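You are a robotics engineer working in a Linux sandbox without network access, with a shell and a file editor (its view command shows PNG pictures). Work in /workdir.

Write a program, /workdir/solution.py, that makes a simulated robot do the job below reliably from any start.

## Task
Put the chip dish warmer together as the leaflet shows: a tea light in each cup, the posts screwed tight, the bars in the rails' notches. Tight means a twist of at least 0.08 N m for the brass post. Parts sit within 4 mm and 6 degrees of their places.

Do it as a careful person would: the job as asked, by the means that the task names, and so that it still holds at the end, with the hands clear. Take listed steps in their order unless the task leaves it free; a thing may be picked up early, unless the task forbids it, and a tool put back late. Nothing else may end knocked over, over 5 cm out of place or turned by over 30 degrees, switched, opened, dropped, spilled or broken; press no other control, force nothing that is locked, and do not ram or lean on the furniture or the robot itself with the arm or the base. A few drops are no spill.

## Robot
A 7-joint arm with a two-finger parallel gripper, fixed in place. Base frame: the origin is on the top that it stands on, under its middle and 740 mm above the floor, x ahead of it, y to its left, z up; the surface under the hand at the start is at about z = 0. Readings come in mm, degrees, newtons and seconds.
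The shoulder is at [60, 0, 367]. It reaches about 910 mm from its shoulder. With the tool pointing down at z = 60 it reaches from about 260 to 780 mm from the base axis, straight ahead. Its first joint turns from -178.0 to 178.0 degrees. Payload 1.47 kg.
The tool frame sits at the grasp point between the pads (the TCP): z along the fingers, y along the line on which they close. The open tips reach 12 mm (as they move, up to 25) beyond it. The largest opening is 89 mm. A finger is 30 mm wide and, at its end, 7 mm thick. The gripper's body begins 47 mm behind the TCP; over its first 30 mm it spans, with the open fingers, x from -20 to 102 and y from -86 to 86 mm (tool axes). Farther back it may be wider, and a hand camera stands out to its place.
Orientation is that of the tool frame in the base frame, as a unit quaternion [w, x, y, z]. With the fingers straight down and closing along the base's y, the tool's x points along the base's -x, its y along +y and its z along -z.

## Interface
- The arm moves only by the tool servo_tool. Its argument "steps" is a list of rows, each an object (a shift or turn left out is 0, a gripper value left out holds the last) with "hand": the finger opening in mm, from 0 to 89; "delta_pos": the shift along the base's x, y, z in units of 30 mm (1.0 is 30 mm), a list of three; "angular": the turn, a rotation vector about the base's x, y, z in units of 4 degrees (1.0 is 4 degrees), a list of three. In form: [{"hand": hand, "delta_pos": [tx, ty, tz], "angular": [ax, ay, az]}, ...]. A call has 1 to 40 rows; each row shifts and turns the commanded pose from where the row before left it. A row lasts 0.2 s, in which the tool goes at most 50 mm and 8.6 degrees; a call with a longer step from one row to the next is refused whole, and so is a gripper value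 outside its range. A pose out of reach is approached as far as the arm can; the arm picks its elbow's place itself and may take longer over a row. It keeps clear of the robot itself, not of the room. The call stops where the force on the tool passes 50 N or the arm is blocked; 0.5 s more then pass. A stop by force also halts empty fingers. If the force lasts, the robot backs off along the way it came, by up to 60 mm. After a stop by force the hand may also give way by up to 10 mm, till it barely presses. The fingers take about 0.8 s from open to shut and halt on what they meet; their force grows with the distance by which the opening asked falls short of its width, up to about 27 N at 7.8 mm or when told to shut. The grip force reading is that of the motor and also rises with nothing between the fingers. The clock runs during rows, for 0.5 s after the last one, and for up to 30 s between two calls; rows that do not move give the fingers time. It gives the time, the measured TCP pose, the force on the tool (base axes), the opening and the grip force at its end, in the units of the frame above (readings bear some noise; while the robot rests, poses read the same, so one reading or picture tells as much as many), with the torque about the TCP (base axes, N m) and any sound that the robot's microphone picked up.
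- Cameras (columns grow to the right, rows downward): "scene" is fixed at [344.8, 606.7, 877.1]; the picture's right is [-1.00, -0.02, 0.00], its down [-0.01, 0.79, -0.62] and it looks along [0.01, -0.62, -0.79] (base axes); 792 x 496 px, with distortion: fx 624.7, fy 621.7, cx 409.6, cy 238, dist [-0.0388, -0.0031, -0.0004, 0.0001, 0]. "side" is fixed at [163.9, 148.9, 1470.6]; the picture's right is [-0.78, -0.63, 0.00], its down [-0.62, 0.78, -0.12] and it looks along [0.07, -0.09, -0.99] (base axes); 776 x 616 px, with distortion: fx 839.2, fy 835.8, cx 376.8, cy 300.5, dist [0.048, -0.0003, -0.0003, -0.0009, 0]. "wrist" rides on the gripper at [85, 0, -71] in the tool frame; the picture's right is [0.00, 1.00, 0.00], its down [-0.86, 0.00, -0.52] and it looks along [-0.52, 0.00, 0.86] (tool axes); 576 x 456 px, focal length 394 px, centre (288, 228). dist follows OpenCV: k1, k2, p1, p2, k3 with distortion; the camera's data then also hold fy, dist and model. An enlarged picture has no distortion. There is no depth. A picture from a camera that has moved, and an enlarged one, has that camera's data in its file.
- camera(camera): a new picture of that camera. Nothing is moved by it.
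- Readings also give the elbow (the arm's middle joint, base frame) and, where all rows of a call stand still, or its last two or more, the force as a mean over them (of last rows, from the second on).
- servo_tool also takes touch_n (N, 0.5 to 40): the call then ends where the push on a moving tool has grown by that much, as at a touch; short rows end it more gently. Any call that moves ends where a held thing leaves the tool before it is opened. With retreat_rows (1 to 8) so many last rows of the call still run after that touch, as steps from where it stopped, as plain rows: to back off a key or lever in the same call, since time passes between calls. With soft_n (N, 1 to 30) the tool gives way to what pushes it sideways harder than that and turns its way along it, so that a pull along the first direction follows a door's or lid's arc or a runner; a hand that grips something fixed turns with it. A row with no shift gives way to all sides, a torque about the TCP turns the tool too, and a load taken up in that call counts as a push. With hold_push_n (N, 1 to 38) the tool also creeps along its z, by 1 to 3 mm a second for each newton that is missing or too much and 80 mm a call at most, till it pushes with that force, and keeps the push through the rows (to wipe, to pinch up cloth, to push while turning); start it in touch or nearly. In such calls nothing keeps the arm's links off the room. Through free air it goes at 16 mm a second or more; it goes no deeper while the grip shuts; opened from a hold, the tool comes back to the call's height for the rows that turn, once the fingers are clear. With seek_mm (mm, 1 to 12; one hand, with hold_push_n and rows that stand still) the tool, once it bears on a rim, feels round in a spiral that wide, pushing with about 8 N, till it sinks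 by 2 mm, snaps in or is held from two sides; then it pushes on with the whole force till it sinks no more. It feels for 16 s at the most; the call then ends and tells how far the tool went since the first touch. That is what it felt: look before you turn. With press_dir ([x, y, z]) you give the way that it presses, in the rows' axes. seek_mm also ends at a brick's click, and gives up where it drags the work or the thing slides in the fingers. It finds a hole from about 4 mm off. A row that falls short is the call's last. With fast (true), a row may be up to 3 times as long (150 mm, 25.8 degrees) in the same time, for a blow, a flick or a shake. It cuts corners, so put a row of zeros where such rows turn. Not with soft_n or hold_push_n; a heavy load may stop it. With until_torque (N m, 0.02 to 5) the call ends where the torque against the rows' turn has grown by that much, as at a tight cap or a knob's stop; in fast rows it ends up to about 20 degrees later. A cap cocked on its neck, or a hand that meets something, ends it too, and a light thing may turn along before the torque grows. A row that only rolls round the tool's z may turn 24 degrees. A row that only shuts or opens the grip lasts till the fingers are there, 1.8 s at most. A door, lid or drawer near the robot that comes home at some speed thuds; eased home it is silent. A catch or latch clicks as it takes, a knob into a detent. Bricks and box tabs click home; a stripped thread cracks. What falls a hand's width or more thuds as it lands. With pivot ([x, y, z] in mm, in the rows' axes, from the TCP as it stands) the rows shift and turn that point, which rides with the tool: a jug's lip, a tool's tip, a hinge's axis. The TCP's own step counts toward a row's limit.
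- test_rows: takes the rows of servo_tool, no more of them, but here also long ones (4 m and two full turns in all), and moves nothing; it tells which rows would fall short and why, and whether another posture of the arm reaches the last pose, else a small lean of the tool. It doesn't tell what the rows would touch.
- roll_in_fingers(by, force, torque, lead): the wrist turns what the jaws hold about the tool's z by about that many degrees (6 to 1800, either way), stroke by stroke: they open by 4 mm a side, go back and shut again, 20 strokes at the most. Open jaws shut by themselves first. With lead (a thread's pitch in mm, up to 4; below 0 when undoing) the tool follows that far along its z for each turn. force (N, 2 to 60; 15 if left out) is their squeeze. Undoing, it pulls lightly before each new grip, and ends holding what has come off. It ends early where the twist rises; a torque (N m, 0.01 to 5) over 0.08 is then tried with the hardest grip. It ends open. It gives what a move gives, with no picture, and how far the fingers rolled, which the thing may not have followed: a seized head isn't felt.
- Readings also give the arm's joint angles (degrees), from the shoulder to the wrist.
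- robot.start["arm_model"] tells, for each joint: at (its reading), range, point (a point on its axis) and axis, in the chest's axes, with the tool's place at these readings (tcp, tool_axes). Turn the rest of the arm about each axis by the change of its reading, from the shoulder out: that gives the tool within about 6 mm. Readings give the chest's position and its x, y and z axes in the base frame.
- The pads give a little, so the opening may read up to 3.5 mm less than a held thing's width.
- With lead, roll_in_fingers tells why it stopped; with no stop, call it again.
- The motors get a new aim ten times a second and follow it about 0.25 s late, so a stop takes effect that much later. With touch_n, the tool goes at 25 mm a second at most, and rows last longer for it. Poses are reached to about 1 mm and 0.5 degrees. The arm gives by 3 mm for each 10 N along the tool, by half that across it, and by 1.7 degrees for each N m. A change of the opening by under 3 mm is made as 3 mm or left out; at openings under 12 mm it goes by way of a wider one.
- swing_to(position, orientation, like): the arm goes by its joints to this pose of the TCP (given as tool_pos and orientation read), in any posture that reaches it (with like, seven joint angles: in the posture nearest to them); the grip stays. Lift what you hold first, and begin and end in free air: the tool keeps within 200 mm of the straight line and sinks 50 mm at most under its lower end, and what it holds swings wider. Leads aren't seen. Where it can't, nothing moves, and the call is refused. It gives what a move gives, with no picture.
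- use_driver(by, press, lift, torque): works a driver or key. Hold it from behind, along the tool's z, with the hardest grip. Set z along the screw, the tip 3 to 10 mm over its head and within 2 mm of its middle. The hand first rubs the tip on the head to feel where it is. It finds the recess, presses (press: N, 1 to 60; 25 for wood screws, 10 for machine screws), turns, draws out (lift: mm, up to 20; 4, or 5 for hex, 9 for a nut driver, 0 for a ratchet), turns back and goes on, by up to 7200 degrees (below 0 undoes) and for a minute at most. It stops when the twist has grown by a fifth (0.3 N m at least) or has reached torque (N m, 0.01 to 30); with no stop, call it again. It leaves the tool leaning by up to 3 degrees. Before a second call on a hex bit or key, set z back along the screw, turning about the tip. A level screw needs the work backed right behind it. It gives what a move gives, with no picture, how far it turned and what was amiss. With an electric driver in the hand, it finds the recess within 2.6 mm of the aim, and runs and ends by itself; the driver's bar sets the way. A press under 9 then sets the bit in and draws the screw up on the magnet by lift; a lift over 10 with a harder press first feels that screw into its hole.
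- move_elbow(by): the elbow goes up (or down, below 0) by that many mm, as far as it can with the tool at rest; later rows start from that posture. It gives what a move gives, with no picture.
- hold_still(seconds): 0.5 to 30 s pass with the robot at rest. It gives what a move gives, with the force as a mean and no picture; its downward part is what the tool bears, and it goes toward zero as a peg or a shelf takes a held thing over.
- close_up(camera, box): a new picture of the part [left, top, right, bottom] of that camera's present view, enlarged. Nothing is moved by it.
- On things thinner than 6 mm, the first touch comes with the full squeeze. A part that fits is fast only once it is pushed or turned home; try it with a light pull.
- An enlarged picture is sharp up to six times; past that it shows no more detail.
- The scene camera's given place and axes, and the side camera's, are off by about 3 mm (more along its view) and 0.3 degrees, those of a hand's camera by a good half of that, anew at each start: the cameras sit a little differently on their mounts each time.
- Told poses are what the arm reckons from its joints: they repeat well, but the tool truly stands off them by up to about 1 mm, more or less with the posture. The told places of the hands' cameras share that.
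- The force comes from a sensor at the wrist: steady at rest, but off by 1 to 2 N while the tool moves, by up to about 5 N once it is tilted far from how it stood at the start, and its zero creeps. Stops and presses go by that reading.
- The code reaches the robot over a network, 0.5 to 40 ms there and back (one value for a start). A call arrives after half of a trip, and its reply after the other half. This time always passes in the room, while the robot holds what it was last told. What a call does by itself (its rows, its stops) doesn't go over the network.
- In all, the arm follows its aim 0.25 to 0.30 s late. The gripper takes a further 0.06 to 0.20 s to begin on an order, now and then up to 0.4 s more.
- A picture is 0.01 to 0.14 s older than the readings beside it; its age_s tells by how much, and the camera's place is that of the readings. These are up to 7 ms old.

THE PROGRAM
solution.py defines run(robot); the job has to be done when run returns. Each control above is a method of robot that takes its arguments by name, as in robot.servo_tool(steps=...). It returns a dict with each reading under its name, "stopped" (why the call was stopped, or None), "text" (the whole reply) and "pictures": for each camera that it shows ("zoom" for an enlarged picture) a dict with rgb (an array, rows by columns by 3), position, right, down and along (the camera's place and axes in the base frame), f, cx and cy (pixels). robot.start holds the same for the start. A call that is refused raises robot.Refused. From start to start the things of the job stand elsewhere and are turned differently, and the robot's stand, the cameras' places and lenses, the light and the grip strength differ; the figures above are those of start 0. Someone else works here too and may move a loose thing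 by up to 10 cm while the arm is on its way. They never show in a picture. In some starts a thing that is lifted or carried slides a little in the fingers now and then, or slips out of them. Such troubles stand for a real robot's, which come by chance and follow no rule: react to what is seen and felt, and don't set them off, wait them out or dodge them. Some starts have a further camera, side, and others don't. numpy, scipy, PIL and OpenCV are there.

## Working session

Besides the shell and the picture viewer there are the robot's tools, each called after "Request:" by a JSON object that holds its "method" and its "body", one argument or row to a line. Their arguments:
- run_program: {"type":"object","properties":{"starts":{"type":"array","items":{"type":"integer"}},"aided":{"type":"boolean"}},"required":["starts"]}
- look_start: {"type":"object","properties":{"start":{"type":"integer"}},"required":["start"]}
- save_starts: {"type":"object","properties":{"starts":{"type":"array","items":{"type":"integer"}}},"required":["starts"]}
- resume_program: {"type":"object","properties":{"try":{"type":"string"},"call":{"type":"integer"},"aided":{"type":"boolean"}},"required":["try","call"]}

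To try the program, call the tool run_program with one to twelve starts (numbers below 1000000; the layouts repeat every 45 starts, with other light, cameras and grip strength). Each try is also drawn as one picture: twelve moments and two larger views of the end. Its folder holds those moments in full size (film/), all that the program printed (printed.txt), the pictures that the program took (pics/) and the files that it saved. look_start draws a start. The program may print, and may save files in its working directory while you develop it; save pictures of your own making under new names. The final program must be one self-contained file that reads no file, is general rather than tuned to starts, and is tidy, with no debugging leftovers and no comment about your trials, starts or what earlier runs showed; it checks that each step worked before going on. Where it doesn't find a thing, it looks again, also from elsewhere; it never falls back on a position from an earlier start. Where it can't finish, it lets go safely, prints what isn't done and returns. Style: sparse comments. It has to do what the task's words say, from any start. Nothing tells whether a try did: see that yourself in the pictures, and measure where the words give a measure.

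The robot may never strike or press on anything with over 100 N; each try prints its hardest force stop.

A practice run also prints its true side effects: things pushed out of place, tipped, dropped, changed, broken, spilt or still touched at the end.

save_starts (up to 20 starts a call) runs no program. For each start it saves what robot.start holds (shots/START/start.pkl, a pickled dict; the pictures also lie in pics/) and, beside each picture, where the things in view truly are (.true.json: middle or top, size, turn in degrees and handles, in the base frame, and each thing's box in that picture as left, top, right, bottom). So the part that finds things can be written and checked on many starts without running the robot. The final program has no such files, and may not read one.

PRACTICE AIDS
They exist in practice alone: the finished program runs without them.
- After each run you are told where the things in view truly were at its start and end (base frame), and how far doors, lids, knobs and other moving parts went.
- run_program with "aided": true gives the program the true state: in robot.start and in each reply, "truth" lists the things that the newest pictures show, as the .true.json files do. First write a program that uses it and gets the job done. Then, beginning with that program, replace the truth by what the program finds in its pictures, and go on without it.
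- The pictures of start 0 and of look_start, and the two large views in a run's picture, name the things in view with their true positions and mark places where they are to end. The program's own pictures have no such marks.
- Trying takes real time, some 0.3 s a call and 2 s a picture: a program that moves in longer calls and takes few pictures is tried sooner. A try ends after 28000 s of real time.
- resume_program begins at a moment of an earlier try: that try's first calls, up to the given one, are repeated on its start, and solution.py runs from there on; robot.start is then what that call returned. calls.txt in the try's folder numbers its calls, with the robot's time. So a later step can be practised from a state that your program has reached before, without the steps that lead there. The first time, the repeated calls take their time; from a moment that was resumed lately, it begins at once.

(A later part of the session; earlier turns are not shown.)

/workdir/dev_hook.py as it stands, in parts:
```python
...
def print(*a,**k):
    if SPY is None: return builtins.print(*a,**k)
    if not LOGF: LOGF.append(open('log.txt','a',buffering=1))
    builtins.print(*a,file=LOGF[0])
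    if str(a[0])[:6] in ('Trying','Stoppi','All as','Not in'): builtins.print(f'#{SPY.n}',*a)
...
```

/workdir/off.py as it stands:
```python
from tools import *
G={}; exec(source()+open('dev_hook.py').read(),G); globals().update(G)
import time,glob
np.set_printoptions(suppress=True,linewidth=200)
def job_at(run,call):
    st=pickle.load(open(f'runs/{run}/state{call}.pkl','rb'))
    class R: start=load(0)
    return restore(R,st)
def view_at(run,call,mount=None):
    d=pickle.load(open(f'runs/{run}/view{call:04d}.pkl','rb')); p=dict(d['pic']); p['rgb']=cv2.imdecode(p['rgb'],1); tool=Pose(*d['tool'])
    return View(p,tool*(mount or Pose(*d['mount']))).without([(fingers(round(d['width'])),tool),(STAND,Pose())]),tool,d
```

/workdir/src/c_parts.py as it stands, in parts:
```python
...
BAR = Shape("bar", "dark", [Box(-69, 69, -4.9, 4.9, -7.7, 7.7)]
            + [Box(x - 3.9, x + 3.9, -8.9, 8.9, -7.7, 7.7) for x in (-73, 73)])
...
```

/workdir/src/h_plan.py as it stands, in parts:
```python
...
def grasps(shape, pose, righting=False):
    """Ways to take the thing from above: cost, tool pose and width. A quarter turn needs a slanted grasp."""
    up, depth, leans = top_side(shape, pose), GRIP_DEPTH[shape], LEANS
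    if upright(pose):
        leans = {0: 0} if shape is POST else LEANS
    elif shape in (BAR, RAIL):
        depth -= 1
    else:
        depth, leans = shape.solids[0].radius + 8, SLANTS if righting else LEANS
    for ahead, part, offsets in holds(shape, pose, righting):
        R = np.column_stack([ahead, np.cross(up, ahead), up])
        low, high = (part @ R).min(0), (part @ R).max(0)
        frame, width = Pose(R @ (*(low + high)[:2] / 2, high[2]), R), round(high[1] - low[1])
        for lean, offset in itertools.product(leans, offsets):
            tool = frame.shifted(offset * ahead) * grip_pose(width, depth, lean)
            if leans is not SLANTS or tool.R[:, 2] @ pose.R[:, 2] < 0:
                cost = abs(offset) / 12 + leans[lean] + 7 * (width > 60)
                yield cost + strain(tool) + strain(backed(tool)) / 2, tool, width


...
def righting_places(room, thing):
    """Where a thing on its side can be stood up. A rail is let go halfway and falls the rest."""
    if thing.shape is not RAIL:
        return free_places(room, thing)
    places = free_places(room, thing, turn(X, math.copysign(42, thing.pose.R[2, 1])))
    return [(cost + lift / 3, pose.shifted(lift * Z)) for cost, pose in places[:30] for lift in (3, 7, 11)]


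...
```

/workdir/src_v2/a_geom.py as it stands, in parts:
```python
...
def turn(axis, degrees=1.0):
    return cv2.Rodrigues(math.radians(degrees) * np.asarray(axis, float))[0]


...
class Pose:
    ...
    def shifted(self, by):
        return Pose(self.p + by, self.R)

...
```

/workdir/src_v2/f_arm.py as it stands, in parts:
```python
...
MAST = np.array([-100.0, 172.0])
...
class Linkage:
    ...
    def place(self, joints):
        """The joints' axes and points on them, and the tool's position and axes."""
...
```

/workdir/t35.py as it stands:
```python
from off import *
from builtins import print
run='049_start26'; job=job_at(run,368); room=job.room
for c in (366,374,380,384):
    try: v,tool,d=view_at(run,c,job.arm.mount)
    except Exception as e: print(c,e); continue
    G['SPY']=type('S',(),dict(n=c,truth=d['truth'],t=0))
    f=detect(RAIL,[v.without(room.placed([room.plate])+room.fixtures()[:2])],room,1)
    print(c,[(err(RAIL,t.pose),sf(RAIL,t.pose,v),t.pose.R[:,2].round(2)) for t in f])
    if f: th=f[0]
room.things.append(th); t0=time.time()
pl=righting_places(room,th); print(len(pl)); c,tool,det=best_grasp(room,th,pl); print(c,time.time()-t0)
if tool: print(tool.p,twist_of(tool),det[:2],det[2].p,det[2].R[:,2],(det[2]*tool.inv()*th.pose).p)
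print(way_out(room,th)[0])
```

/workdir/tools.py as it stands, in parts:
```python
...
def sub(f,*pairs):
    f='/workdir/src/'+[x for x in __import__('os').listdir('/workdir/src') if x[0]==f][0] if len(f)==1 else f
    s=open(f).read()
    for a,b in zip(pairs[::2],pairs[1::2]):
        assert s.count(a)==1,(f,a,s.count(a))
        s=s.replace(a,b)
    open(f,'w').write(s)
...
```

```bash
cd /workdir; grep -v "REFUSED\|plate \[" runs/054_start26/log.txt | cut -c1-170
```

```text
  stock [('bar', -20, -309, 18), ('bar', 98, -190, 18), ('bar', 59, -230, 18), ('bar', 19, -269, 18)]
  stock [('bar', -20, -309, 18), ('bar', 98, -190, 18), ('bar', 59, -230, 18), ('bar', 19, -269, 18)]
  stock [('bar', -20, -309, 18), ('bar', 98, -190, 18), ('bar', 59, -230, 18), ('bar', 19, -269, 18), ('rai', 177, -354, 21)]
  #376 refit rail e[-0.1  0.3  0.1] tilt 90/90 s0.62 f0.72 
  #378 picked rail at [ 178. -354.   21.] lean 0 twist -61 w 16.0 Fz -1.7
  #380 load rail shift [ 0.3 -0.1  0. ] [0.  0.  0.1] e[-0.   0.4 -0.1] tilt 42/42 w 16.0 s0.28 f0.94
  #382 above -3.0 F [-0.4 -0.3 -1.4] J [ 153.  -69. -120.  113.  -78.  103.   92.]
-- #383 t=789 set down
  #385 SWING True [147. -47. -93. 106. -57. 124.  80.] -> [ 85. -64. -59. 138. -51.  90.  45.] off 3.0 2s w30
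Trying again: the rail is not where it was.
  stock [('bar', -20, -309, 18), ('bar', 98, -190, 18), ('bar', 59, -230, 18), ('bar', 19, -269, 18), ('rai', 428, 25, 21)]
-- #392 t=802 recover
  #394 refit rail e[-0.7 -0.8  0. ] tilt 90/90 s0.51 f0.67 
  #396 servo_tool stopped: stopped in row 4: the held thing left the tool; the commanded pose is now the measured one [-0.8, -0.2, 0.5]
Trying again: stopped in row 4: the held thing left the tool; the commanded pose is now the measured one.
  stock [('bar', -20, -309, 18), ('bar', 98, -190, 18), ('bar', 59, -230, 18), ('bar', 19, -269, 18), ('rai', 428, 25, 21)]
-- #402 t=819 recover
  #404 refit rail e[-0.2 -0.  -0. ] tilt 90/90 s0.51 f0.64 
  #406 picked rail at [429.  25.  21.] lean 0 twist -19 w 16.0 Fz -1.7
  #408 load rail shift [ 0.6 -0.1 -0. ] [0.  0.  0.2] e[ 0.8  0.1 -0.1] tilt 42/42 w 16.0 s0.26 f0.77
  #410 above -2.3 F [-0.8 -0.5 -1.3] J [ 156.  -65. -124.  111.  -75.   99.   90.]
-- #411 t=838 set down
  #413 SWING True [148. -41. -99. 104. -55. 120.  75.] -> [ 74. -48. -55. 140. -39.  77.  35.] off 4.0 2s w30
Trying again: the rail is not where it was.
  #418 SWING True [ 57. -58. -37. 162. -62.  60.  72.] -> [ 82. -57. -58. 139. -46.  83.  40.] off 4.0 1s w44
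  stock [('bar', -20, -309, 18), ('bar', 98, -190, 18), ('bar', 59, -230, 18), ('bar', 19, -269, 18), ('rai', 427, 24, 21)]
-- #422 t=853 recover
  #424 refit rail e[-0.2 -0.6 -0.1] tilt 90/90 s0.52 f0.68 
  #426 picked rail at [428.  24.  21.] lean 0 twist -18 w 16.0 Fz -1.5
  #428 load rail shift [ 0.5 -0.1 -0. ] [ 0.1 -0.  -0.1] e[ 1.   0.2 -0.3] tilt 42/42 w 16.0 s0.26 f0.79
  #430 above -2.3 F [-0.6 -0.4 -0.6] J [ 158.  -63. -126.  112.  -74.   98.   90.]
-- #431 t=872 set down
Trying again: the rail is not where it was.
  stock [('bar', -20, -309, 18), ('bar', 98, -190, 18), ('bar', 59, -230, 18), ('bar', 19, -269, 18), ('rai', 428, 24, 21)]
-- #438 t=881 recover
  #440 refit rail e[-0.5 -0.6 -0. ] tilt 90/90 s0.51 f0.70 
  #442 picked rail at [428.  24.  21.] lean -0 twist -19 w 16.0 Fz -1.3
  #444 load rail shift [ 0.6 -0.1 -0. ] [0.1 0.  0.1] e[ 0.4 -0.5 -0.1] tilt 42/42 w 16.0 s0.25 f0.83
  #446 above -1.5 F [-0.5 -0.2 -1.1] J [ 155.  -66. -122.  111.  -76.  101.   90.]
-- #447 t=898 set down
  #449 SWING True [148. -43. -98. 104. -56. 122.  76.] -> [ 74. -48. -55. 140. -39.  77.  35.] off 4.0 2s w30
Trying again: the rail is not where it was.
  #454 SWING True [ 56. -58. -37. 162. -62.  61.  72.] -> [ 82. -57. -58. 139. -46.  83.  40.] off 4.0 1s w44
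  stock [('bar', -20, -309, 18), ('bar', 98, -190, 18), ('bar', 59, -230, 18), ('bar', 19, -269, 18), ('rai', 429, 25, 21)]
-- #458 t=913 recover
  #460 refit rail e[-0.4  0.1 -0. ] tilt 90/90 s0.51 f0.65 
  #462 picked rail at [429.  25.  21.] lean 0 twist -18 w 16.0 Fz -1.3
  #464 load rail shift [ 0.5 -0.2 -0. ] [ 0.1 -0.  -0.2] e[ 0.4 -0.7 -0.3] tilt 42/42 w 16.0 s0.25 f0.78
  #466 above -3.4 F [-0.3 -0.1 -1.1] J [ 158.  -64. -126.  112.  -74.   98.   89.]
-- #467 t=931 set down
Trying again: the rail is not where it was.
  stock [('bar', -20, -309, 18), ('bar', 98, -190, 18), ('bar', 59, -230, 18), ('bar', 19, -269, 18), ('rai', 427, 24, 21)]
-- #474 t=939 recover
  #476 refit rail e[-0.7 -0.2  0. ] tilt 90/90 s0.52 f0.69 
  #478 picked rail at [427.  24.  21.] lean -0 twist -18 w 16.0 Fz -1.6
  #480 load rail shift [ 0.6 -0.1 -0. ] [0.1 0.  0. ] e[ 0.1 -0.9  0.2] tilt 42/42 w 16.0 s0.26 f0.77
  #482 above -2.8 F [-0.7  0.  -1.1] J [ 157.  -65. -124.  111.  -75.   99.   90.]
-- #483 t=956 set down
Trying again: the rail is not where it was.
  stock [('bar', -20, -309, 18), ('bar', 98, -190, 18), ('bar', 59, -230, 18), ('bar', 19, -269, 18), ('rai', 427, 23, 21)]
-- #490 t=966 recover
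  #492 refit rail e[-0.3 -1.  -0. ] tilt 90/90 s0.50 f0.65 
  #494 picked rail at [428.  23.  21.] lean -0 twist -18 w 16.0 Fz -1.5
  #496 load rail shift [ 0.4 -0.1 -0. ] [ 0.1  0.  -0. ] e[-0.2  0.1  0.2] tilt 42/42 w 16.0 s0.26 f0.77
  #498 above -3.4 F [-0.6 -0.2 -1.4] J [ 155.  -68. -122.  111.  -77.  102.   91.]
-- #499 t=983 set down
  #501 SWING True [148. -46. -97. 104. -57. 123.  77.] -> [ 74. -48. -55. 140. -39.  77.  35.] off 3.0 2s w30
Trying again: the rail is not where it was.
  #506 SWING True [ 57. -58. -37. 162. -62.  61.  73.] -> [ 82. -57. -58. 139. -46.  83.  41.] off 4.0 1s w44
  stock [('bar', -20, -309, 18), ('bar', 98, -190, 18), ('bar', 59, -230, 18), ('bar', 19, -269, 18), ('rai', 433, 43, 18)]
-- #510 t=998 recover
  #512 refit rail e[-0.7 -0.3 -0.1] tilt 0/0 s0.44 f0.66 
  #514 picked rail at [432.  44.  18.] lean 0 twist -22 w 22.0 Fz -1.6
  #516 load rail shift [ 0.5 -0.1 -0.2] [-0.  -0.1 -0.1] e[ 0.2 -0.2  0.2] tilt 0/0 w 22.0 s0.36 f0.46
  #519 above 1.3 F [-0.1  0.5 -1.3] J [ 26. -52. -86. 176. -82.  52. 141.]
  #521 seated rail True 0.44 f0.64 [ 1.4 -0.4 -0.1] [ 0.4 -0.3 -0.2] e[-0.2  0.3 -0.8] tilt 0/0
-- #521 t=1020 insert
  #523 refit bar e[-0.7 -0.2 -0.3] tilt 0/0 s0.40 f0.98 
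  #525 picked bar at [  19. -270.   18.] lean 0 twist 54 w 10.0 Fz -1.5
  #527 load bar shift [ 0.4 -0.2  0.1] [-0.  -0.1 -0.1] e[-0.2  0.9  0.4] tilt 0/0 w 10.0 s0.24 f1.00
  #530 above 2.2 F [ 0.   0.2 -1.6] J [ 36. -58. -90. 165. -81.  60.  48.]
  #532 seated bar True 0.26 f0.99 [0.2 0.1 0. ] [ 0.7 -0.   0.3] e[-0.5 -0.1 -1. ] tilt 0/0
-- #532 t=1039 insert
  #534 refit bar e[-0.3  0.5 -0.3] tilt 0/0 s0.42 f0.98 
  #536 picked bar at [ -20. -310.   18.] lean -0 twist 60 w 10.0 Fz -1.8
  #538 load bar shift [ 0.7 -0.2  0. ] [-0.  -0.1 -0. ] e[ 0.6 -0.2 -1. ] tilt 0/0 w 10.0 s0.21 f1.00
  #541 above 1.1 F [-0.2  0.5 -1.9] J [ 47. -41. -88. 165. -72.  44.  55.]
  #543 seated bar True 0.31 f0.98 [0.3 0.3 0.7] [ 0.3 -0.4  0.4] e[ 0.3 -0.1 -1. ] tilt 0/0
-- #543 t=1058 insert
  #545 refit bar e[-0.1  0.8 -0.2] tilt 0/0 s0.45 f0.98 
  #548 picked bar at [  59. -230.   18.] lean -10 twist 45 w 10.0 Fz -2.3
  #550 load bar shift [ 0.6 -0.3  0. ] [-0.  -0.1 -0.1] e[-0.   0.7 -0.4] tilt 0/0 w 10.0 s0.31 f0.99
  #553 above 1.0 F [-0.8  0.3 -1.8] J [ 38. -56. -92. 156. -70.  66.  36.]
  #555 seated bar True 0.26 f0.99 [0.4 0.3 0.3] [0.  0.2 0.2] e[ 0.4  0.3 -0.9] tilt 0/0
-- #555 t=1076 insert
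  #557 refit bar e[-0.4  0.1 -0.3] tilt 0/0 s0.45 f0.99 
  #560 picked bar at [  99. -191.   18.] lean -10 twist 33 w 10.0 Fz -2.1
  #562 load bar shift [ 0.2 -0.1  0. ] [-0.  -0.  -0.1] e[-0.   0.  -0.9] tilt 0/0 w 10.0 s0.36 f1.00
  #566 above 1.1 F [-0.7  0.3 -2.3] J [ 67. -44. -93. 157. -60.  53.  58.]
  #568 seated bar True 0.36 f0.98 [ 0.6 -0.2  0.8] [ 0.4 -0.4 -0.1] e[ 0.5 -1.1 -1. ] tilt 0/0
-- #568 t=1096 insert
  #569 RESYNC [-1.4 -1.7  0.2] [-0.1  0.3 -0.1] [ 27. -61. -65. 166. -67.  61.  46.]
  #571 seated bar True 0.32 f0.99 [0.5 0.9 0.9] [ 0.3 -0.1  0.2] e[ 0.9  0.1 -0.9] tilt 0/0
  #571 seated bar True 0.32 f0.98 [ 0.1  0.9 -0.1] [ 0.4 -0.7  0.2] e[ 0.3  0.8 -0.9] tilt 0/0
  #571 seated bar True 0.35 f0.98 [0.3 0.7 0.3] [ 1.6 -0.6 -0.1] e[ 0.5  0.5 -0.8] tilt 0/0
  #571 seated bar True 0.39 f0.96 [ 0.8 -0.1  0.2] [-1.7 -0.3 -0.2] e[ 0.7 -0.6 -0.9] tilt 0/0
[]
{'servo_tool': [140.0, 330.0, 357.0], 'camera': [57.0, 0.0, 52.0], 'swing_to': [7.0, 12.0, 12.0]} cpu 57
```

```bash
cd /workdir && python3 - <<'E'
from tools import *
sub('h','''        depth -= 1
''','''        depth = 11.0 if shape is BAR else 8.5
''','''turn(X, math.copysign(42, thing.pose.R[2, 1])))
    return [(cost + lift / 3, pose.shifted(lift * Z)) for cost, pose in places[:30] for lift in (3, 7, 11)]''',
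'''turn(X, math.copysign(46, thing.pose.R[2, 1])))
    return [(cost + 2 * lift, pose.shifted(lift * Z)) for cost, pose in places[:40] for lift in (0, 2)]''',
'''A rail is let go halfway and falls the rest.''','''A rail is set on its edge and falls the rest of the way.''')
E
python3 t35.py | tail -4; grep -m3 "REFUSED" runs/053_start98/log.txt; cat > t37.py <<'E'
from off import *
from builtins import print
import re
job=job_at('049_start98',269); L=job.arm.linkage
def dev(a,b):
    q=a+np.linspace(0,1,41)[:,None]*(b-a); ax,pts,p,R=L.place(q)
    d=p[-1]-p[0]; t=np.clip((p-p[0])@d/max(d@d,1e-6),0,1); off=np.linalg.norm(p-p[0]-t[:,None]*d,axis=1)
    return round(off.max()),round(min(p[0,2],p[-1,2])-p[:,2].min()),p[0].round(),p[-1].round(),round(np.linalg.norm(pts[:,2:4,:2]-MAST,axis=2).min())
for f in sorted(glob.glob('runs/04[2-9]*/log.txt')):
    for l in open(f):
        if 'SWING True' in l:
            a,b=[np.array(x.split(),float) for x in re.findall(r'\[(.*?)\]',l)[:2]]
            if np.abs(a-b).max()>165 and a[1]*b[1]<0 and abs(a[2])>90 and a[1]>0: print(f[5:16],a,b,dev(a,b),l.split()[-2])
print()
for a in ([-9,62,111,124,-56,90,45],[-123,54,159,158,-17,76,19]):
  for b in ([106,-56,-58,139,-45,83,41],[159,-64,-59,138,-50,89,45]): print(dev(np.array(a,float),np.array(b,float)))
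E
python3 t37.py | cut -c1-200 | tail -40
```

```text
80
8.654574509987011 2.088629961013794
[ 108.8611511  -426.70309445   48.35381502] -49.088949571573494 (16, 38) [435.34928846  52.43106362  43.18098517] [-0.18012179 -0.67087374 -0.719364  ] [430.41558911  34.05522256  23.47695168]
8.279509455695242
  #270 REFUSED swing_to it found no way there; nothing moved
  #270 REFUSED swing_to it found no way there; nothing moved
  #270 REFUSED swing_to it found no way there; nothing moved
042_start56 [-58.  50. 131. 159. -86.  98. 126.] [103. -56. -58. 139. -46.  83.  41.] (114, 110, array([352., 198., 315.]), array([360., 159., 315.]), 213) 5s
042_start70 [-103.   41.  119.  152.  -97.   89.  125.] [ 56. -57. -58. 138. -46.  84.  41.] (131, 88, array([ 467., -109.,  315.]), array([ 382., -117.,  320.]), 175) 4s
045_start57 [-53.  66. 126. 161. -94. 110. 122.] [100. -56. -58. 138. -45.  83.  41.] (143, 133, array([364., 184., 316.]), array([371., 144., 320.]), 222) 5s
045_start72 [-114.   80.  102.  162.  -40.   38.  -45.] [103. -56. -58. 139. -45.  83.  40.] (332, 268, array([389., 132., 314.]), array([357., 160., 315.]), 227) 5s
046_start23 [-36.  54. 110. 126. -50.  84.  50.] [ 83. -64. -59. 138. -50.  89.  45.] (129, 113, array([302., 328., 314.]), array([398.,  18., 317.]), 219) 4s
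046_start47 [-73.  52. 133. 162. -91.  89. 120.] [ 97. -57. -58. 139. -45.  83.  40.] (141, 134, array([384., 167., 314.]), array([372., 129., 316.]), 213) 5s
046_start58 [-76.  50. 135. 161. -90.  86. 118.] [ 96. -57. -58. 139. -46.  83.  41.] (136, 133, array([389., 168., 321.]), array([378., 122., 316.]), 211) 5s
046_start63 [-89.  68. 132. 153. -50.  80.  43.] [ 61. -30. -34. 142. -18.  65.  16.] (229, 196, array([323., 143., 313.]), array([373., 131., 316.]), 227) 4s
046_start79 [-58.  59. 128. 160. -91. 102. 123.] [100. -56. -58. 139. -46.  83.  41.] (133, 128, array([367., 186., 316.]), array([368., 143., 315.]), 219) 5s
046_start83 [-74.  55. 138. 162. -82.  89. 117.] [ 99. -57. -58. 139. -46.  83.  41.] (155, 143, array([356., 169., 316.]), array([371., 138., 316.]), 213) 5s
046_start98 [ -2.  66. 109. 119. -60.  93.  48.] [116. -71. -59. 137. -54.  95.  49.] (169, 111, array([158., 431., 316.]), array([350., 176., 319.]), 205) 6s
049_start15 [-68.  49. 134. 160. -87.  90. 123.] [111. -72. -59. 137. -55.  97.  50.] (180, 102, array([368., 188., 316.]), array([366., 142., 317.]), 199) 5s
049_start17 [-47.  73. 123. 160. -98. 119. 121.] [100. -57. -58. 139. -46.  83.  40.] (138, 132, array([371., 183., 318.]), array([368., 144., 316.]), 224) 5s
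049_start22 [-54.  54. 129. 158. -87. 102. 127.] [104. -56. -58. 139. -46.  83.  41.] (115, 112, array([352., 203., 319.]), array([358., 164., 315.]), 215) 4s
049_start26 [-69.  50. 134. 160. -87.  90. 123.] [100. -56. -58. 139. -45.  83.  40.] (129, 126, array([371., 184., 317.]), array([365., 145., 315.]), 212) 5s
049_start58 [-76.  50. 135. 162. -90.  86. 119.] [ 96. -57. -58. 139. -46.  83.  41.] (139, 135, array([384., 167., 315.]), array([378., 122., 316.]), 211) 5s
049_start6/ [-68.  60. 123. 155. -88. 115. 132.] [ 83. -64. -59. 138. -50.  89.  45.] (137, 89, array([409.,  56., 318.]), array([398.,  18., 317.]), 216) 4s
049_start6/ [-75.  54. 130. 164. -99.  91. 119.] [ 94. -56. -58. 139. -46.  83.  41.] (142, 138, array([404., 148., 317.]), array([382., 110., 315.]), 217) 5s
049_start63 [-139.   88.  131.  154.  -49.   96.  -11.] [ 90. -57. -58. 139. -46.  83.  41.] (209, 183, array([ 287., -114.,  314.]), array([389.,  88., 316.]), 217) 5s
049_start63 [-90.  67. 133. 153. -49.  79.  42.] [ 61. -30. -34. 142. -18.  65.  16.] (230, 198, array([323., 145., 316.]), array([373., 131., 316.]), 227) 4s
049_start98 [-108.   49.  156.  161.  -27.   47.   21.] [106. -56. -58. 138. -45.  83.  40.] (214, 189, array([281., 241., 321.]), array([354., 176., 320.]), 203) 6s

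(136, 132, array([161., 404., 318.]), array([348., 176., 315.]), 213)
(145, 124, array([161., 404., 318.]), array([125., 332., 317.]), 187)
(162, 147, array([255., 119., 312.]), array([348., 176., 315.]), 205)
(154, 140, array([255., 119., 312.]), array([125., 332., 317.]), 199)
```

```bash
cd /workdir && wc -l src/*.py && cat tools.py
```

```text
  113 src/a_geom.py
   69 src/b_shapes.py
   78 src/c_parts.py
  242 src/d_vision.py
  103 src/e_room.py
  168 src/f_arm.py
  126 src/g_find.py
  247 src/h_plan.py
  272 src/i_handle.py
  286 src/j_job.py
 1704 total
import pickle, json, numpy as np, cv2
def load(s): return pickle.load(open(f'/workdir/shots/{s}/start.pkl','rb'))
def sheet(ims, cols, path, size=None):
    if size: ims=[cv2.resize(i,size,interpolation=cv2.INTER_AREA) for i in ims]
    h=max(i.shape[0] for i in ims); w=max(i.shape[1] for i in ims)
    rows=(len(ims)+cols-1)//cols
    out=np.zeros((rows*h,cols*w,3),np.uint8)
    for k,i in enumerate(ims):
        out[k//cols*h:k//cols*h+i.shape[0],k%cols*w:k%cols*w+i.shape[1]]=i
    cv2.imwrite(path,out[:,:,::-1])
def truth(s):
    T={}
    for c in ('scene','side','wrist'):
        for t in json.load(open(f'/workdir/shots/{s}/pics/000_{c}.true.json'))['things']:
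            T[(t['name'],tuple(t['centre']))]=t
    return list(T.values())
def proj(p,P):
    d=np.asarray(P,float)-p['position']; z=d@p['along']; x=d@p['right']/z; y=d@p['down']/z
    if 'dist' in p:
        k1,k2,p1,p2,k3=p['dist']; r=x*x+y*y; g=1+r*(k1+r*(k2+r*k3))
        x,y=x*g+2*p1*x*y+p2*(r+2*x*x), y*g+p1*(r+2*y*y)+2*p2*x*y
    return np.stack([p['f']*x+p['cx'],p.get('fy',p['f'])*y+p['cy']],-1)
def ortho(p,x0,x1,y0,y1,z,res):
    X,Y=np.meshgrid(np.arange(x0,x1,res),np.arange(y1,y0,-res))
    uv=proj(p,np.stack([X,Y,X*0+z],-1)).astype(np.float32)
    return cv2.remap(p['rgb'],uv[...,0],uv[...,1],cv2.INTER_LINEAR)
def loadpic(f):
    p={k:(np.array(v) if isinstance(v,list) else v) for k,v in json.load(open(f[:-4]+'.json')).items()}
    p['rgb']=cv2.imread(f)[:,:,::-1].copy(); return p
def ortho2(p,o,yaw,u0,u1,v0,v1,z,res,grid=10):
    U,V=np.meshgrid(np.arange(u0,u1,res),np.arange(v1,v0,-res)); c,s=np.cos(np.radians(yaw)),np.sin(np.radians(yaw))
    uv=proj(p,np.stack([o[0]+c*U-s*V,o[1]+s*U+c*V,U*0+z],-1)).astype(np.float32)
    im=cv2.remap(p['rgb'],uv[...,0],uv[...,1],cv2.INTER_LINEAR)
    if grid:
        for u in range(int(np.ceil(u0/grid))*grid,int(u1),grid):
            x=int(round((u-u0)/res)); cv2.line(im,(x,0),(x,8),(0,255,255),1)
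            if u%(grid*2)==0: cv2.putText(im,str(u),(x-8,20),0,.35,(0,255,255),1)
        for v in range(int(np.ceil(v0/grid))*grid,int(v1),grid):
            y=int(round((v1-v)/res)); cv2.line(im,(0,y),(8,y),(0,255,255),1)
            if v%(grid*2)==0: cv2.putText(im,str(v),(10,y+4),0,.35,(0,255,255),1)
    return im
def ray(p,u,v):
    d=p['along']+p['right']*(u-p['cx'])/p['f']+p['down']*(v-p['cy'])/p.get('fy',p['f']); return d/np.linalg.norm(d)
def tri(obs):
    A=np.zeros((3,3));b=np.zeros(3)
    for p,u,v in obs:
        d=ray(p,u,v); M=np.eye(3)-np.outer(d,d); A+=M; b+=M@p['position']
    return np.linalg.solve(A,b)
def onz(p,u,v,z):
    d=ray(p,u,v); return p['position']+d*(z-p['position'][2])/d[2]
def source(*names):
    import glob
    return ''.join(open(f).read() for f in sorted(glob.glob('/workdir/src/*.py')) if not names or f.split('/')[-1][0] in names)
def draw(G,im,view,shape,pose,col=(0,255,255),k=2,step=1.5):
    sp,n,o=G['outline'](shape,pose,view)
    for u,v in view.project(sp): cv2.circle(im,(int(((u+.5)*k-.5)*8),int(((v+.5)*k-.5)*8)),4,col,-1,cv2.LINE_AA,3)
def big(p,k=2,g=.7): return cv2.resize((255*(p['rgb']/255.)**g).astype(np.uint8),None,fx=k,fy=k,interpolation=cv2.INTER_CUBIC)
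def build(*extra):
    open('/workdir/solution.py','w').write(source()+''.join(open('/workdir/'+e).read() for e in extra))
def sub(f,*pairs):
    f='/workdir/src/'+[x for x in __import__('os').listdir('/workdir/src') if x[0]==f][0] if len(f)==1 else f
    s=open(f).read()
    for a,b in zip(pairs[::2],pairs[1::2]):
        assert s.count(a)==1,(f,a,s.count(a))
        s=s.replace(a,b)
    open(f,'w').write(s)
def resume(run,call,*extra):
    st=pickle.load(open(f'/workdir/runs/{run}/state{call}.pkl','rb'))
    open('/workdir/solution.py','w').write(source()+f'\nSTATE={st!r}\nCALL0={call}\n'+''.join(open('/workdir/'+e).read() for e in ('dev_hook.py',)+extra))
def shots(run,pick=None,cols=4,size=(480,380)):
    import glob
    fs=sorted(glob.glob(f'/workdir/runs/{run}/o[0-9]*.jpg'))
    if pick: fs=[f for f in fs if pick(int(f.split('/')[-1][1:5]))]
    sheet([cv2.imread(f)[:,:,::-1] for f in fs],cols,'/workdir/v/a.png',size); return len(fs)
```

```bash
cd /workdir && cat src/a_geom.py src/b_shapes.py src/c_parts.py
```

```text
"""Puts the chip dish warmer together: cups, tea lights, posts, rails, bars.

Parts are found and measured with the wrist camera by fitting their outlines to the pictures.
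Lengths are in mm and angles in degrees, in the base frame unless said otherwise.
"""
import collections
import contextlib
import copy
import functools
import itertools
import math

import cv2
import numpy as np
from scipy.spatial.transform import Rotation

X, Y, Z = np.eye(3)
TABLE_TOP, BOARD_TOP, PLATE_TOP = 0.0, 10.0, 24.0
SHOULDER = np.array([60.0, 0.0, 367.0])


class Setback(Exception):
    """A step did not work; another go may."""


# ---------------------------------------------------------------- geometry

def first(entry):
    return entry[0]


def unit(v):
    return v / np.maximum(np.linalg.norm(v, axis=-1, keepdims=True), 1e-9)


def wrap(degrees, period=360.0):
    return (degrees + period / 2) % period - period / 2


def turn(axis, degrees=1.0):
    return cv2.Rodrigues(math.radians(degrees) * np.asarray(axis, float))[0]


def turn_vector(R):
    return np.degrees(Rotation.from_matrix(R).as_rotvec())


def angle_between(a, b):
    return math.degrees(math.atan2(np.linalg.norm(np.cross(a, b)), np.dot(a, b)))


def turn_between(a, b):
    return turn(unit(np.cross(a, b)), angle_between(a, b))


def heading(v):
    return math.degrees(math.atan2(v[1], v[0]))


def across(v):
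    return math.hypot(v[0], v[1])


class Pose:
    def __init__(self, p=(0, 0, 0), R=np.eye(3)):
        self.p, self.R = np.array(p, float), np.array(R, float)

    def __mul__(self, other):
        return Pose(self(other.p), self.R @ other.R)

    def __call__(self, points):
        return np.asarray(points, float) @ self.R.T + self.p

    def local(self, points):
        return (np.asarray(points, float) - self.p) @ self.R

    def inv(self):
        return Pose(-self.p @ self.R, self.R.T)

    def shifted(self, by):
        return Pose(self.p + by, self.R)

    def at_height(self, z):
        return Pose((*self.p[:2], z), self.R)

    def turned(self, axis, degrees):
        return Pose(self.p, turn(axis, degrees) @ self.R)

    def near(self, other, mm, degrees):
        return (np.linalg.norm(self.p - other.p) <= mm
                and np.linalg.norm(turn_vector(self.R @ other.R.T)) <= degrees)


def flat(x, y, z, yaw=0.0):
    return Pose((x, y, z), turn(Z, yaw))


def facing(yaw, lean=0.0):
    """The tool pointing down with its camera toward `yaw`; a positive lean raises the camera's side."""
    return turn(Z, yaw) @ turn(X, 180) @ turn(Y, lean)


def yaw_of(R):
    return math.degrees(math.atan2(R[1, 0] + R[0, 1], R[0, 0] - R[1, 1]))


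def tangent(point):
    return unit(np.cross(Z, point - SHOULDER))


def twist_of(tool):
    """How far the camera is turned from pointing away from the robot."""
    return wrap(yaw_of(tool.R) - heading(tool.p - SHOULDER))


# ---------------------------------------------------------------- shapes

def circle(radius, z, x=0.0, y=0.0, n=32):
    a = np.linspace(0, 2 * np.pi, n, endpoint=False)
    return np.stack([x + radius * np.cos(a), y + radius * np.sin(a), np.full(n, float(z))], 1)


def rectangle(x0, x1, y0, y1, z):
    return np.array([(x0, y0, z), (x1, y0, z), (x1, y1, z), (x0, y1, z)], float)


class Box:
    def __init__(self, x0, x1, y0, y1, z0, z1):
        self.low, self.high = np.array([x0, y0, z0], float), np.array([x1, y1, z1], float)
        self.corners = np.vstack([rectangle(x0, x1, y0, y1, z) for z in (z0, z1)])

    def distance(self, points):
        q = np.maximum(self.low - points, points - self.high).T
        x, y, z = np.maximum(q, 0)
        return np.sqrt(x * x + y * y + z * z) + np.minimum(np.maximum(np.maximum(q[0], q[1]), q[2]), 0)

    def skin(self, step):
        axes = [np.linspace(a, b, int((b - a) / step) + 2) for a, b in zip(self.low, self.high)]
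        grid = np.stack(np.meshgrid(*axes), -1).reshape(-1, 3)
        return grid[self.distance(grid) > -1e-6]


class Cylinder:
    def __init__(self, radius, z0, z1, x=0.0, y=0.0, chamfer=0.0, taper=0.0):
        self.radius, self.z0, self.z1, self.x, self.y = radius, z0, z1, x, y
        rings = [(radius, z0), (radius, z1 - taper)] + [(radius - chamfer, z1)] * (taper > 0)
        self.corners = np.vstack([circle(r, z, x, y) for r, z in rings])

    def distance(self, points):
        side = np.hypot(points[..., 0] - self.x, points[..., 1] - self.y) - self.radius
        end = np.maximum(self.z0 - points[..., 2], points[..., 2] - self.z1)
        return np.hypot(np.maximum(side, 0), np.maximum(end, 0)) + np.minimum(np.maximum(side, end), 0)

    def skin(self, step):
        heights = np.linspace(self.z0, self.z1, int((self.z1 - self.z0) / step) + 2)
        n = max(8, int(2 * np.pi * self.radius / step))
        return np.vstack([circle(self.radius, z, self.x, self.y, n) for z in heights])


class Shape:
    """Convex solids, the hulls that make up the coloured outline, and marks that show from above or from under it.
    Of a hollow shape's marks, the later ones show only through the first. A polished shape shows its colour only
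    on top; its `flanks` take the hulls' place when it lies on its side."""

    def __init__(self, name, colour, solids, hulls=None, marks=(), under=(), hollow=False, flanks=None):
        self.name, self.colour, self.solids = name, colour, solids
        self.marks, self.under, self.hollow, self.flanks = marks, under, hollow, flanks
        self.hulls = [s.corners for s in solids] if hulls is None else hulls
        self.corners = np.vstack([s.corners for s in solids])
        self.radius = np.linalg.norm(self.corners, axis=1).max()
        self.bounds = Box(*np.stack([self.corners.min(0), self.corners.max(0)], 1).ravel())

    def distance(self, points):
        return np.min([s.distance(points) for s in self.solids], axis=0)

    def hulls_at(self, pose):
        slope = pose.R[2, 1]
        return self.flanks[int(slope > 0)] if self.flanks and abs(slope) > 0.75 else self.hulls

    def skin(self):
        return np.vstack([s.skin(7) for s in self.solids])


NOTCHES = (-75.0, -25.0, 25.0, 75.0)
RINGS = (-60.0, 0.0, 60.0)
STUD_X, STUD_Y, STUD_HEIGHT = 108.0, 56.0, 12.0
STUDS = [(i * STUD_X, j * STUD_Y) for i in (1, -1) for j in (-1, 1)]
TEETH = [(-19.2, 19.2), (-69.2, -30.8), (30.8, 69.2), (-98, -80.8), (80.8, 98)]
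GAPS = [(-125, -98), (98, 125)] + [(x - 5.8, x + 5.8) for x in NOTCHES]

CUP = Shape("cup", "red", [Cylinder(23, -7, 7)], marks=[circle(20, 5.6), circle(19.9, -3.2)], hollow=True)
LIGHT = Shape("tea light", "pale", [Cylinder(19, -9.5, 9.5)], hulls=[circle(18.9, 9.5)])
BARREL = Shape("barrel", "brass", [Cylinder(10.8, -32.5, 17.5)])
PIN = Shape("pin", "brass", [Cylinder(4.3, 17.5, 32.5, chamfer=1.9, taper=4)])
POST = Shape("post", "brass", BARREL.solids + PIN.solids,
             marks=[circle(10.8, 17.5), PIN.corners], under=[circle(10.8, -32.5), circle(3.3, -32.5)])
END_FOR_END = Pose((0, 0, -15), turn(X, 180))
RAIL = Shape("rail", "pale", [Box(a, b, -11, 11, -8, 8) for a, b in TEETH] + [Box(-125, 125, -11, 11, -8, 0)],
             hulls=[rectangle(a + 1.3, b - 1.3, -11, 11, 8) for a, b in TEETH]
             + [rectangle(a, b, -11, 11, 0) for a, b in GAPS],
             marks=[circle(5, 0, x) for x in (-STUD_X, STUD_X)],
             flanks=[[Box(a, b, y, y, -8, top).corners for spans, top in ((TEETH, 8), (GAPS, 0)) for a, b in spans]
                     for y in (-11, 11)])
BAR = Shape("bar", "dark", [Box(-69, 69, -4.9, 4.9, -7.7, 7.7)]
            + [Box(x - 3.9, x + 3.9, -8.9, 8.9, -7.7, 7.7) for x in (-73, 73)])
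# From close by, the tops of a bar's heads show even against the dark plate.
CLOSE_UP = {BAR: Shape("bar", "dark", BAR.solids, marks=[head.corners[4:] for head in BAR.solids[1:]])}
RAIL_SEATS = [flat(0, y, 58) for y in (-STUD_Y, STUD_Y)]
BOTH_RAILS = Shape("rails", "pale", RAIL.solids, hulls=[seat(hull) for seat in RAIL_SEATS for hull in RAIL.hulls],
                   marks=[seat(mark) for seat in RAIL_SEATS for mark in RAIL.marks])
STUD = Shape("stud", "pale", [Cylinder(2.9, 0, STUD_HEIGHT, chamfer=0.9, taper=1.8)], marks=[circle(2, STUD_HEIGHT)])
PLATE = Shape("plate", "dark",
              [Box(-125, 125, -75, 75, -14, 0)] + [Cylinder(3, 0, STUD_HEIGHT, x, y) for x, y in STUDS],
              hulls=[Box(-125, 125, -75, 75, -11, 0).corners], marks=[STUD.corners + (x, y, 0) for x, y in STUDS])
PLATE_FACE = Shape("plate", "dark", PLATE.solids, hulls=[rectangle(-125.1, 125.1, -75.1, 75.1, -1.2)], marks=PLATE.marks)

WARMER = Shape("warmer", None, [Box(-125, 125, -75, 75, -14, 74)])

# The board and what stands behind it are given in the frame of the plate as it is first seen.
BOARD = Shape("board", "wood", [Box(-400, 400, -170, 130, -BOARD_TOP, 0)])
LEAFLET = Shape("leaflet", None, [Box(-212, 212, -8, 0, 0, 305)])
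LEAFLET_PLACE = Pose((0, -193, -BOARD_TOP), turn(X, 30))
WALL = Shape("wall", None, [Box(-2000, 2000, -500, -400, -50, 1500)])
STAND = Shape("stand", None, [Box(-130, 135, -130, 205, 70, 95), Cylinder(116, 0, 70),
                              Cylinder(64, 95, 110, 60), Cylinder(55, 95, 300, 60)])


def tip_depth(width):
    """How far the finger tips reach beyond the TCP; the fingers swing on 55 mm links."""
    return math.sqrt(55.0 ** 2 - (width / 2 - 9) ** 2) - 30.1


def mirrored(x, y0, y1, z0, z1):
    return [Box(-x, x, y0, y1, z0, z1), Box(-x, x, -y1, -y0, z0, z1)]


@functools.lru_cache(None)
def fingers(width):
    """Each has a blade, a rib behind that, and a pivot."""
    y, tip = width / 2, tip_depth(width)
    return Shape("fingers", None, mirrored(15.5, y, y + 8, tip - 41, tip) + mirrored(8, y + 8, y + 14.5, tip - 41, tip - 7)
                 + mirrored(15, y + 3, y + 23, tip - 54, tip - 41))


@functools.lru_cache(None)
def hand_skin(width):
    """Points on the hand and the wrist, each with the room that it needs."""
    knuckle = 54 + 0.36 * width
    body = (mirrored(14, 30, knuckle, -78, -38) + mirrored(12, width / 2 + 10, knuckle - 12, -40, -28)
            + [Box(-24, 24, -50, 50, -77, -47), Box(-38, 38, -50, 50, -150, -77), Box(-65, -20, -18, 18, -135, -77),
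               Box(66, 104, -16, 16, -102, -56), Cylinder(55, -300, -150)])
    near, far = fingers(width).skin, np.vstack([s.skin(18) for s in body])
    return np.vstack([near, far]), np.repeat([1.0, 7.0], [len(near), len(far)])


# The open fingers as the wrist camera sees them; they tell how that camera sits on its mount.
OPEN_TIPS = Shape("finger tips", "dark", [Box(-15, 15, -52, 52, -30, 12)], hulls=[
    np.array([(i * x, side * y, z) for x, y, tip in ((13.5, 44.1, 9.95), (14.5, 46.8, 11.3), (14.5, 52.4, 11.3))
              for i in (-1, 1) for z in (-30, tip)]) for side in (-1, 1)])
```

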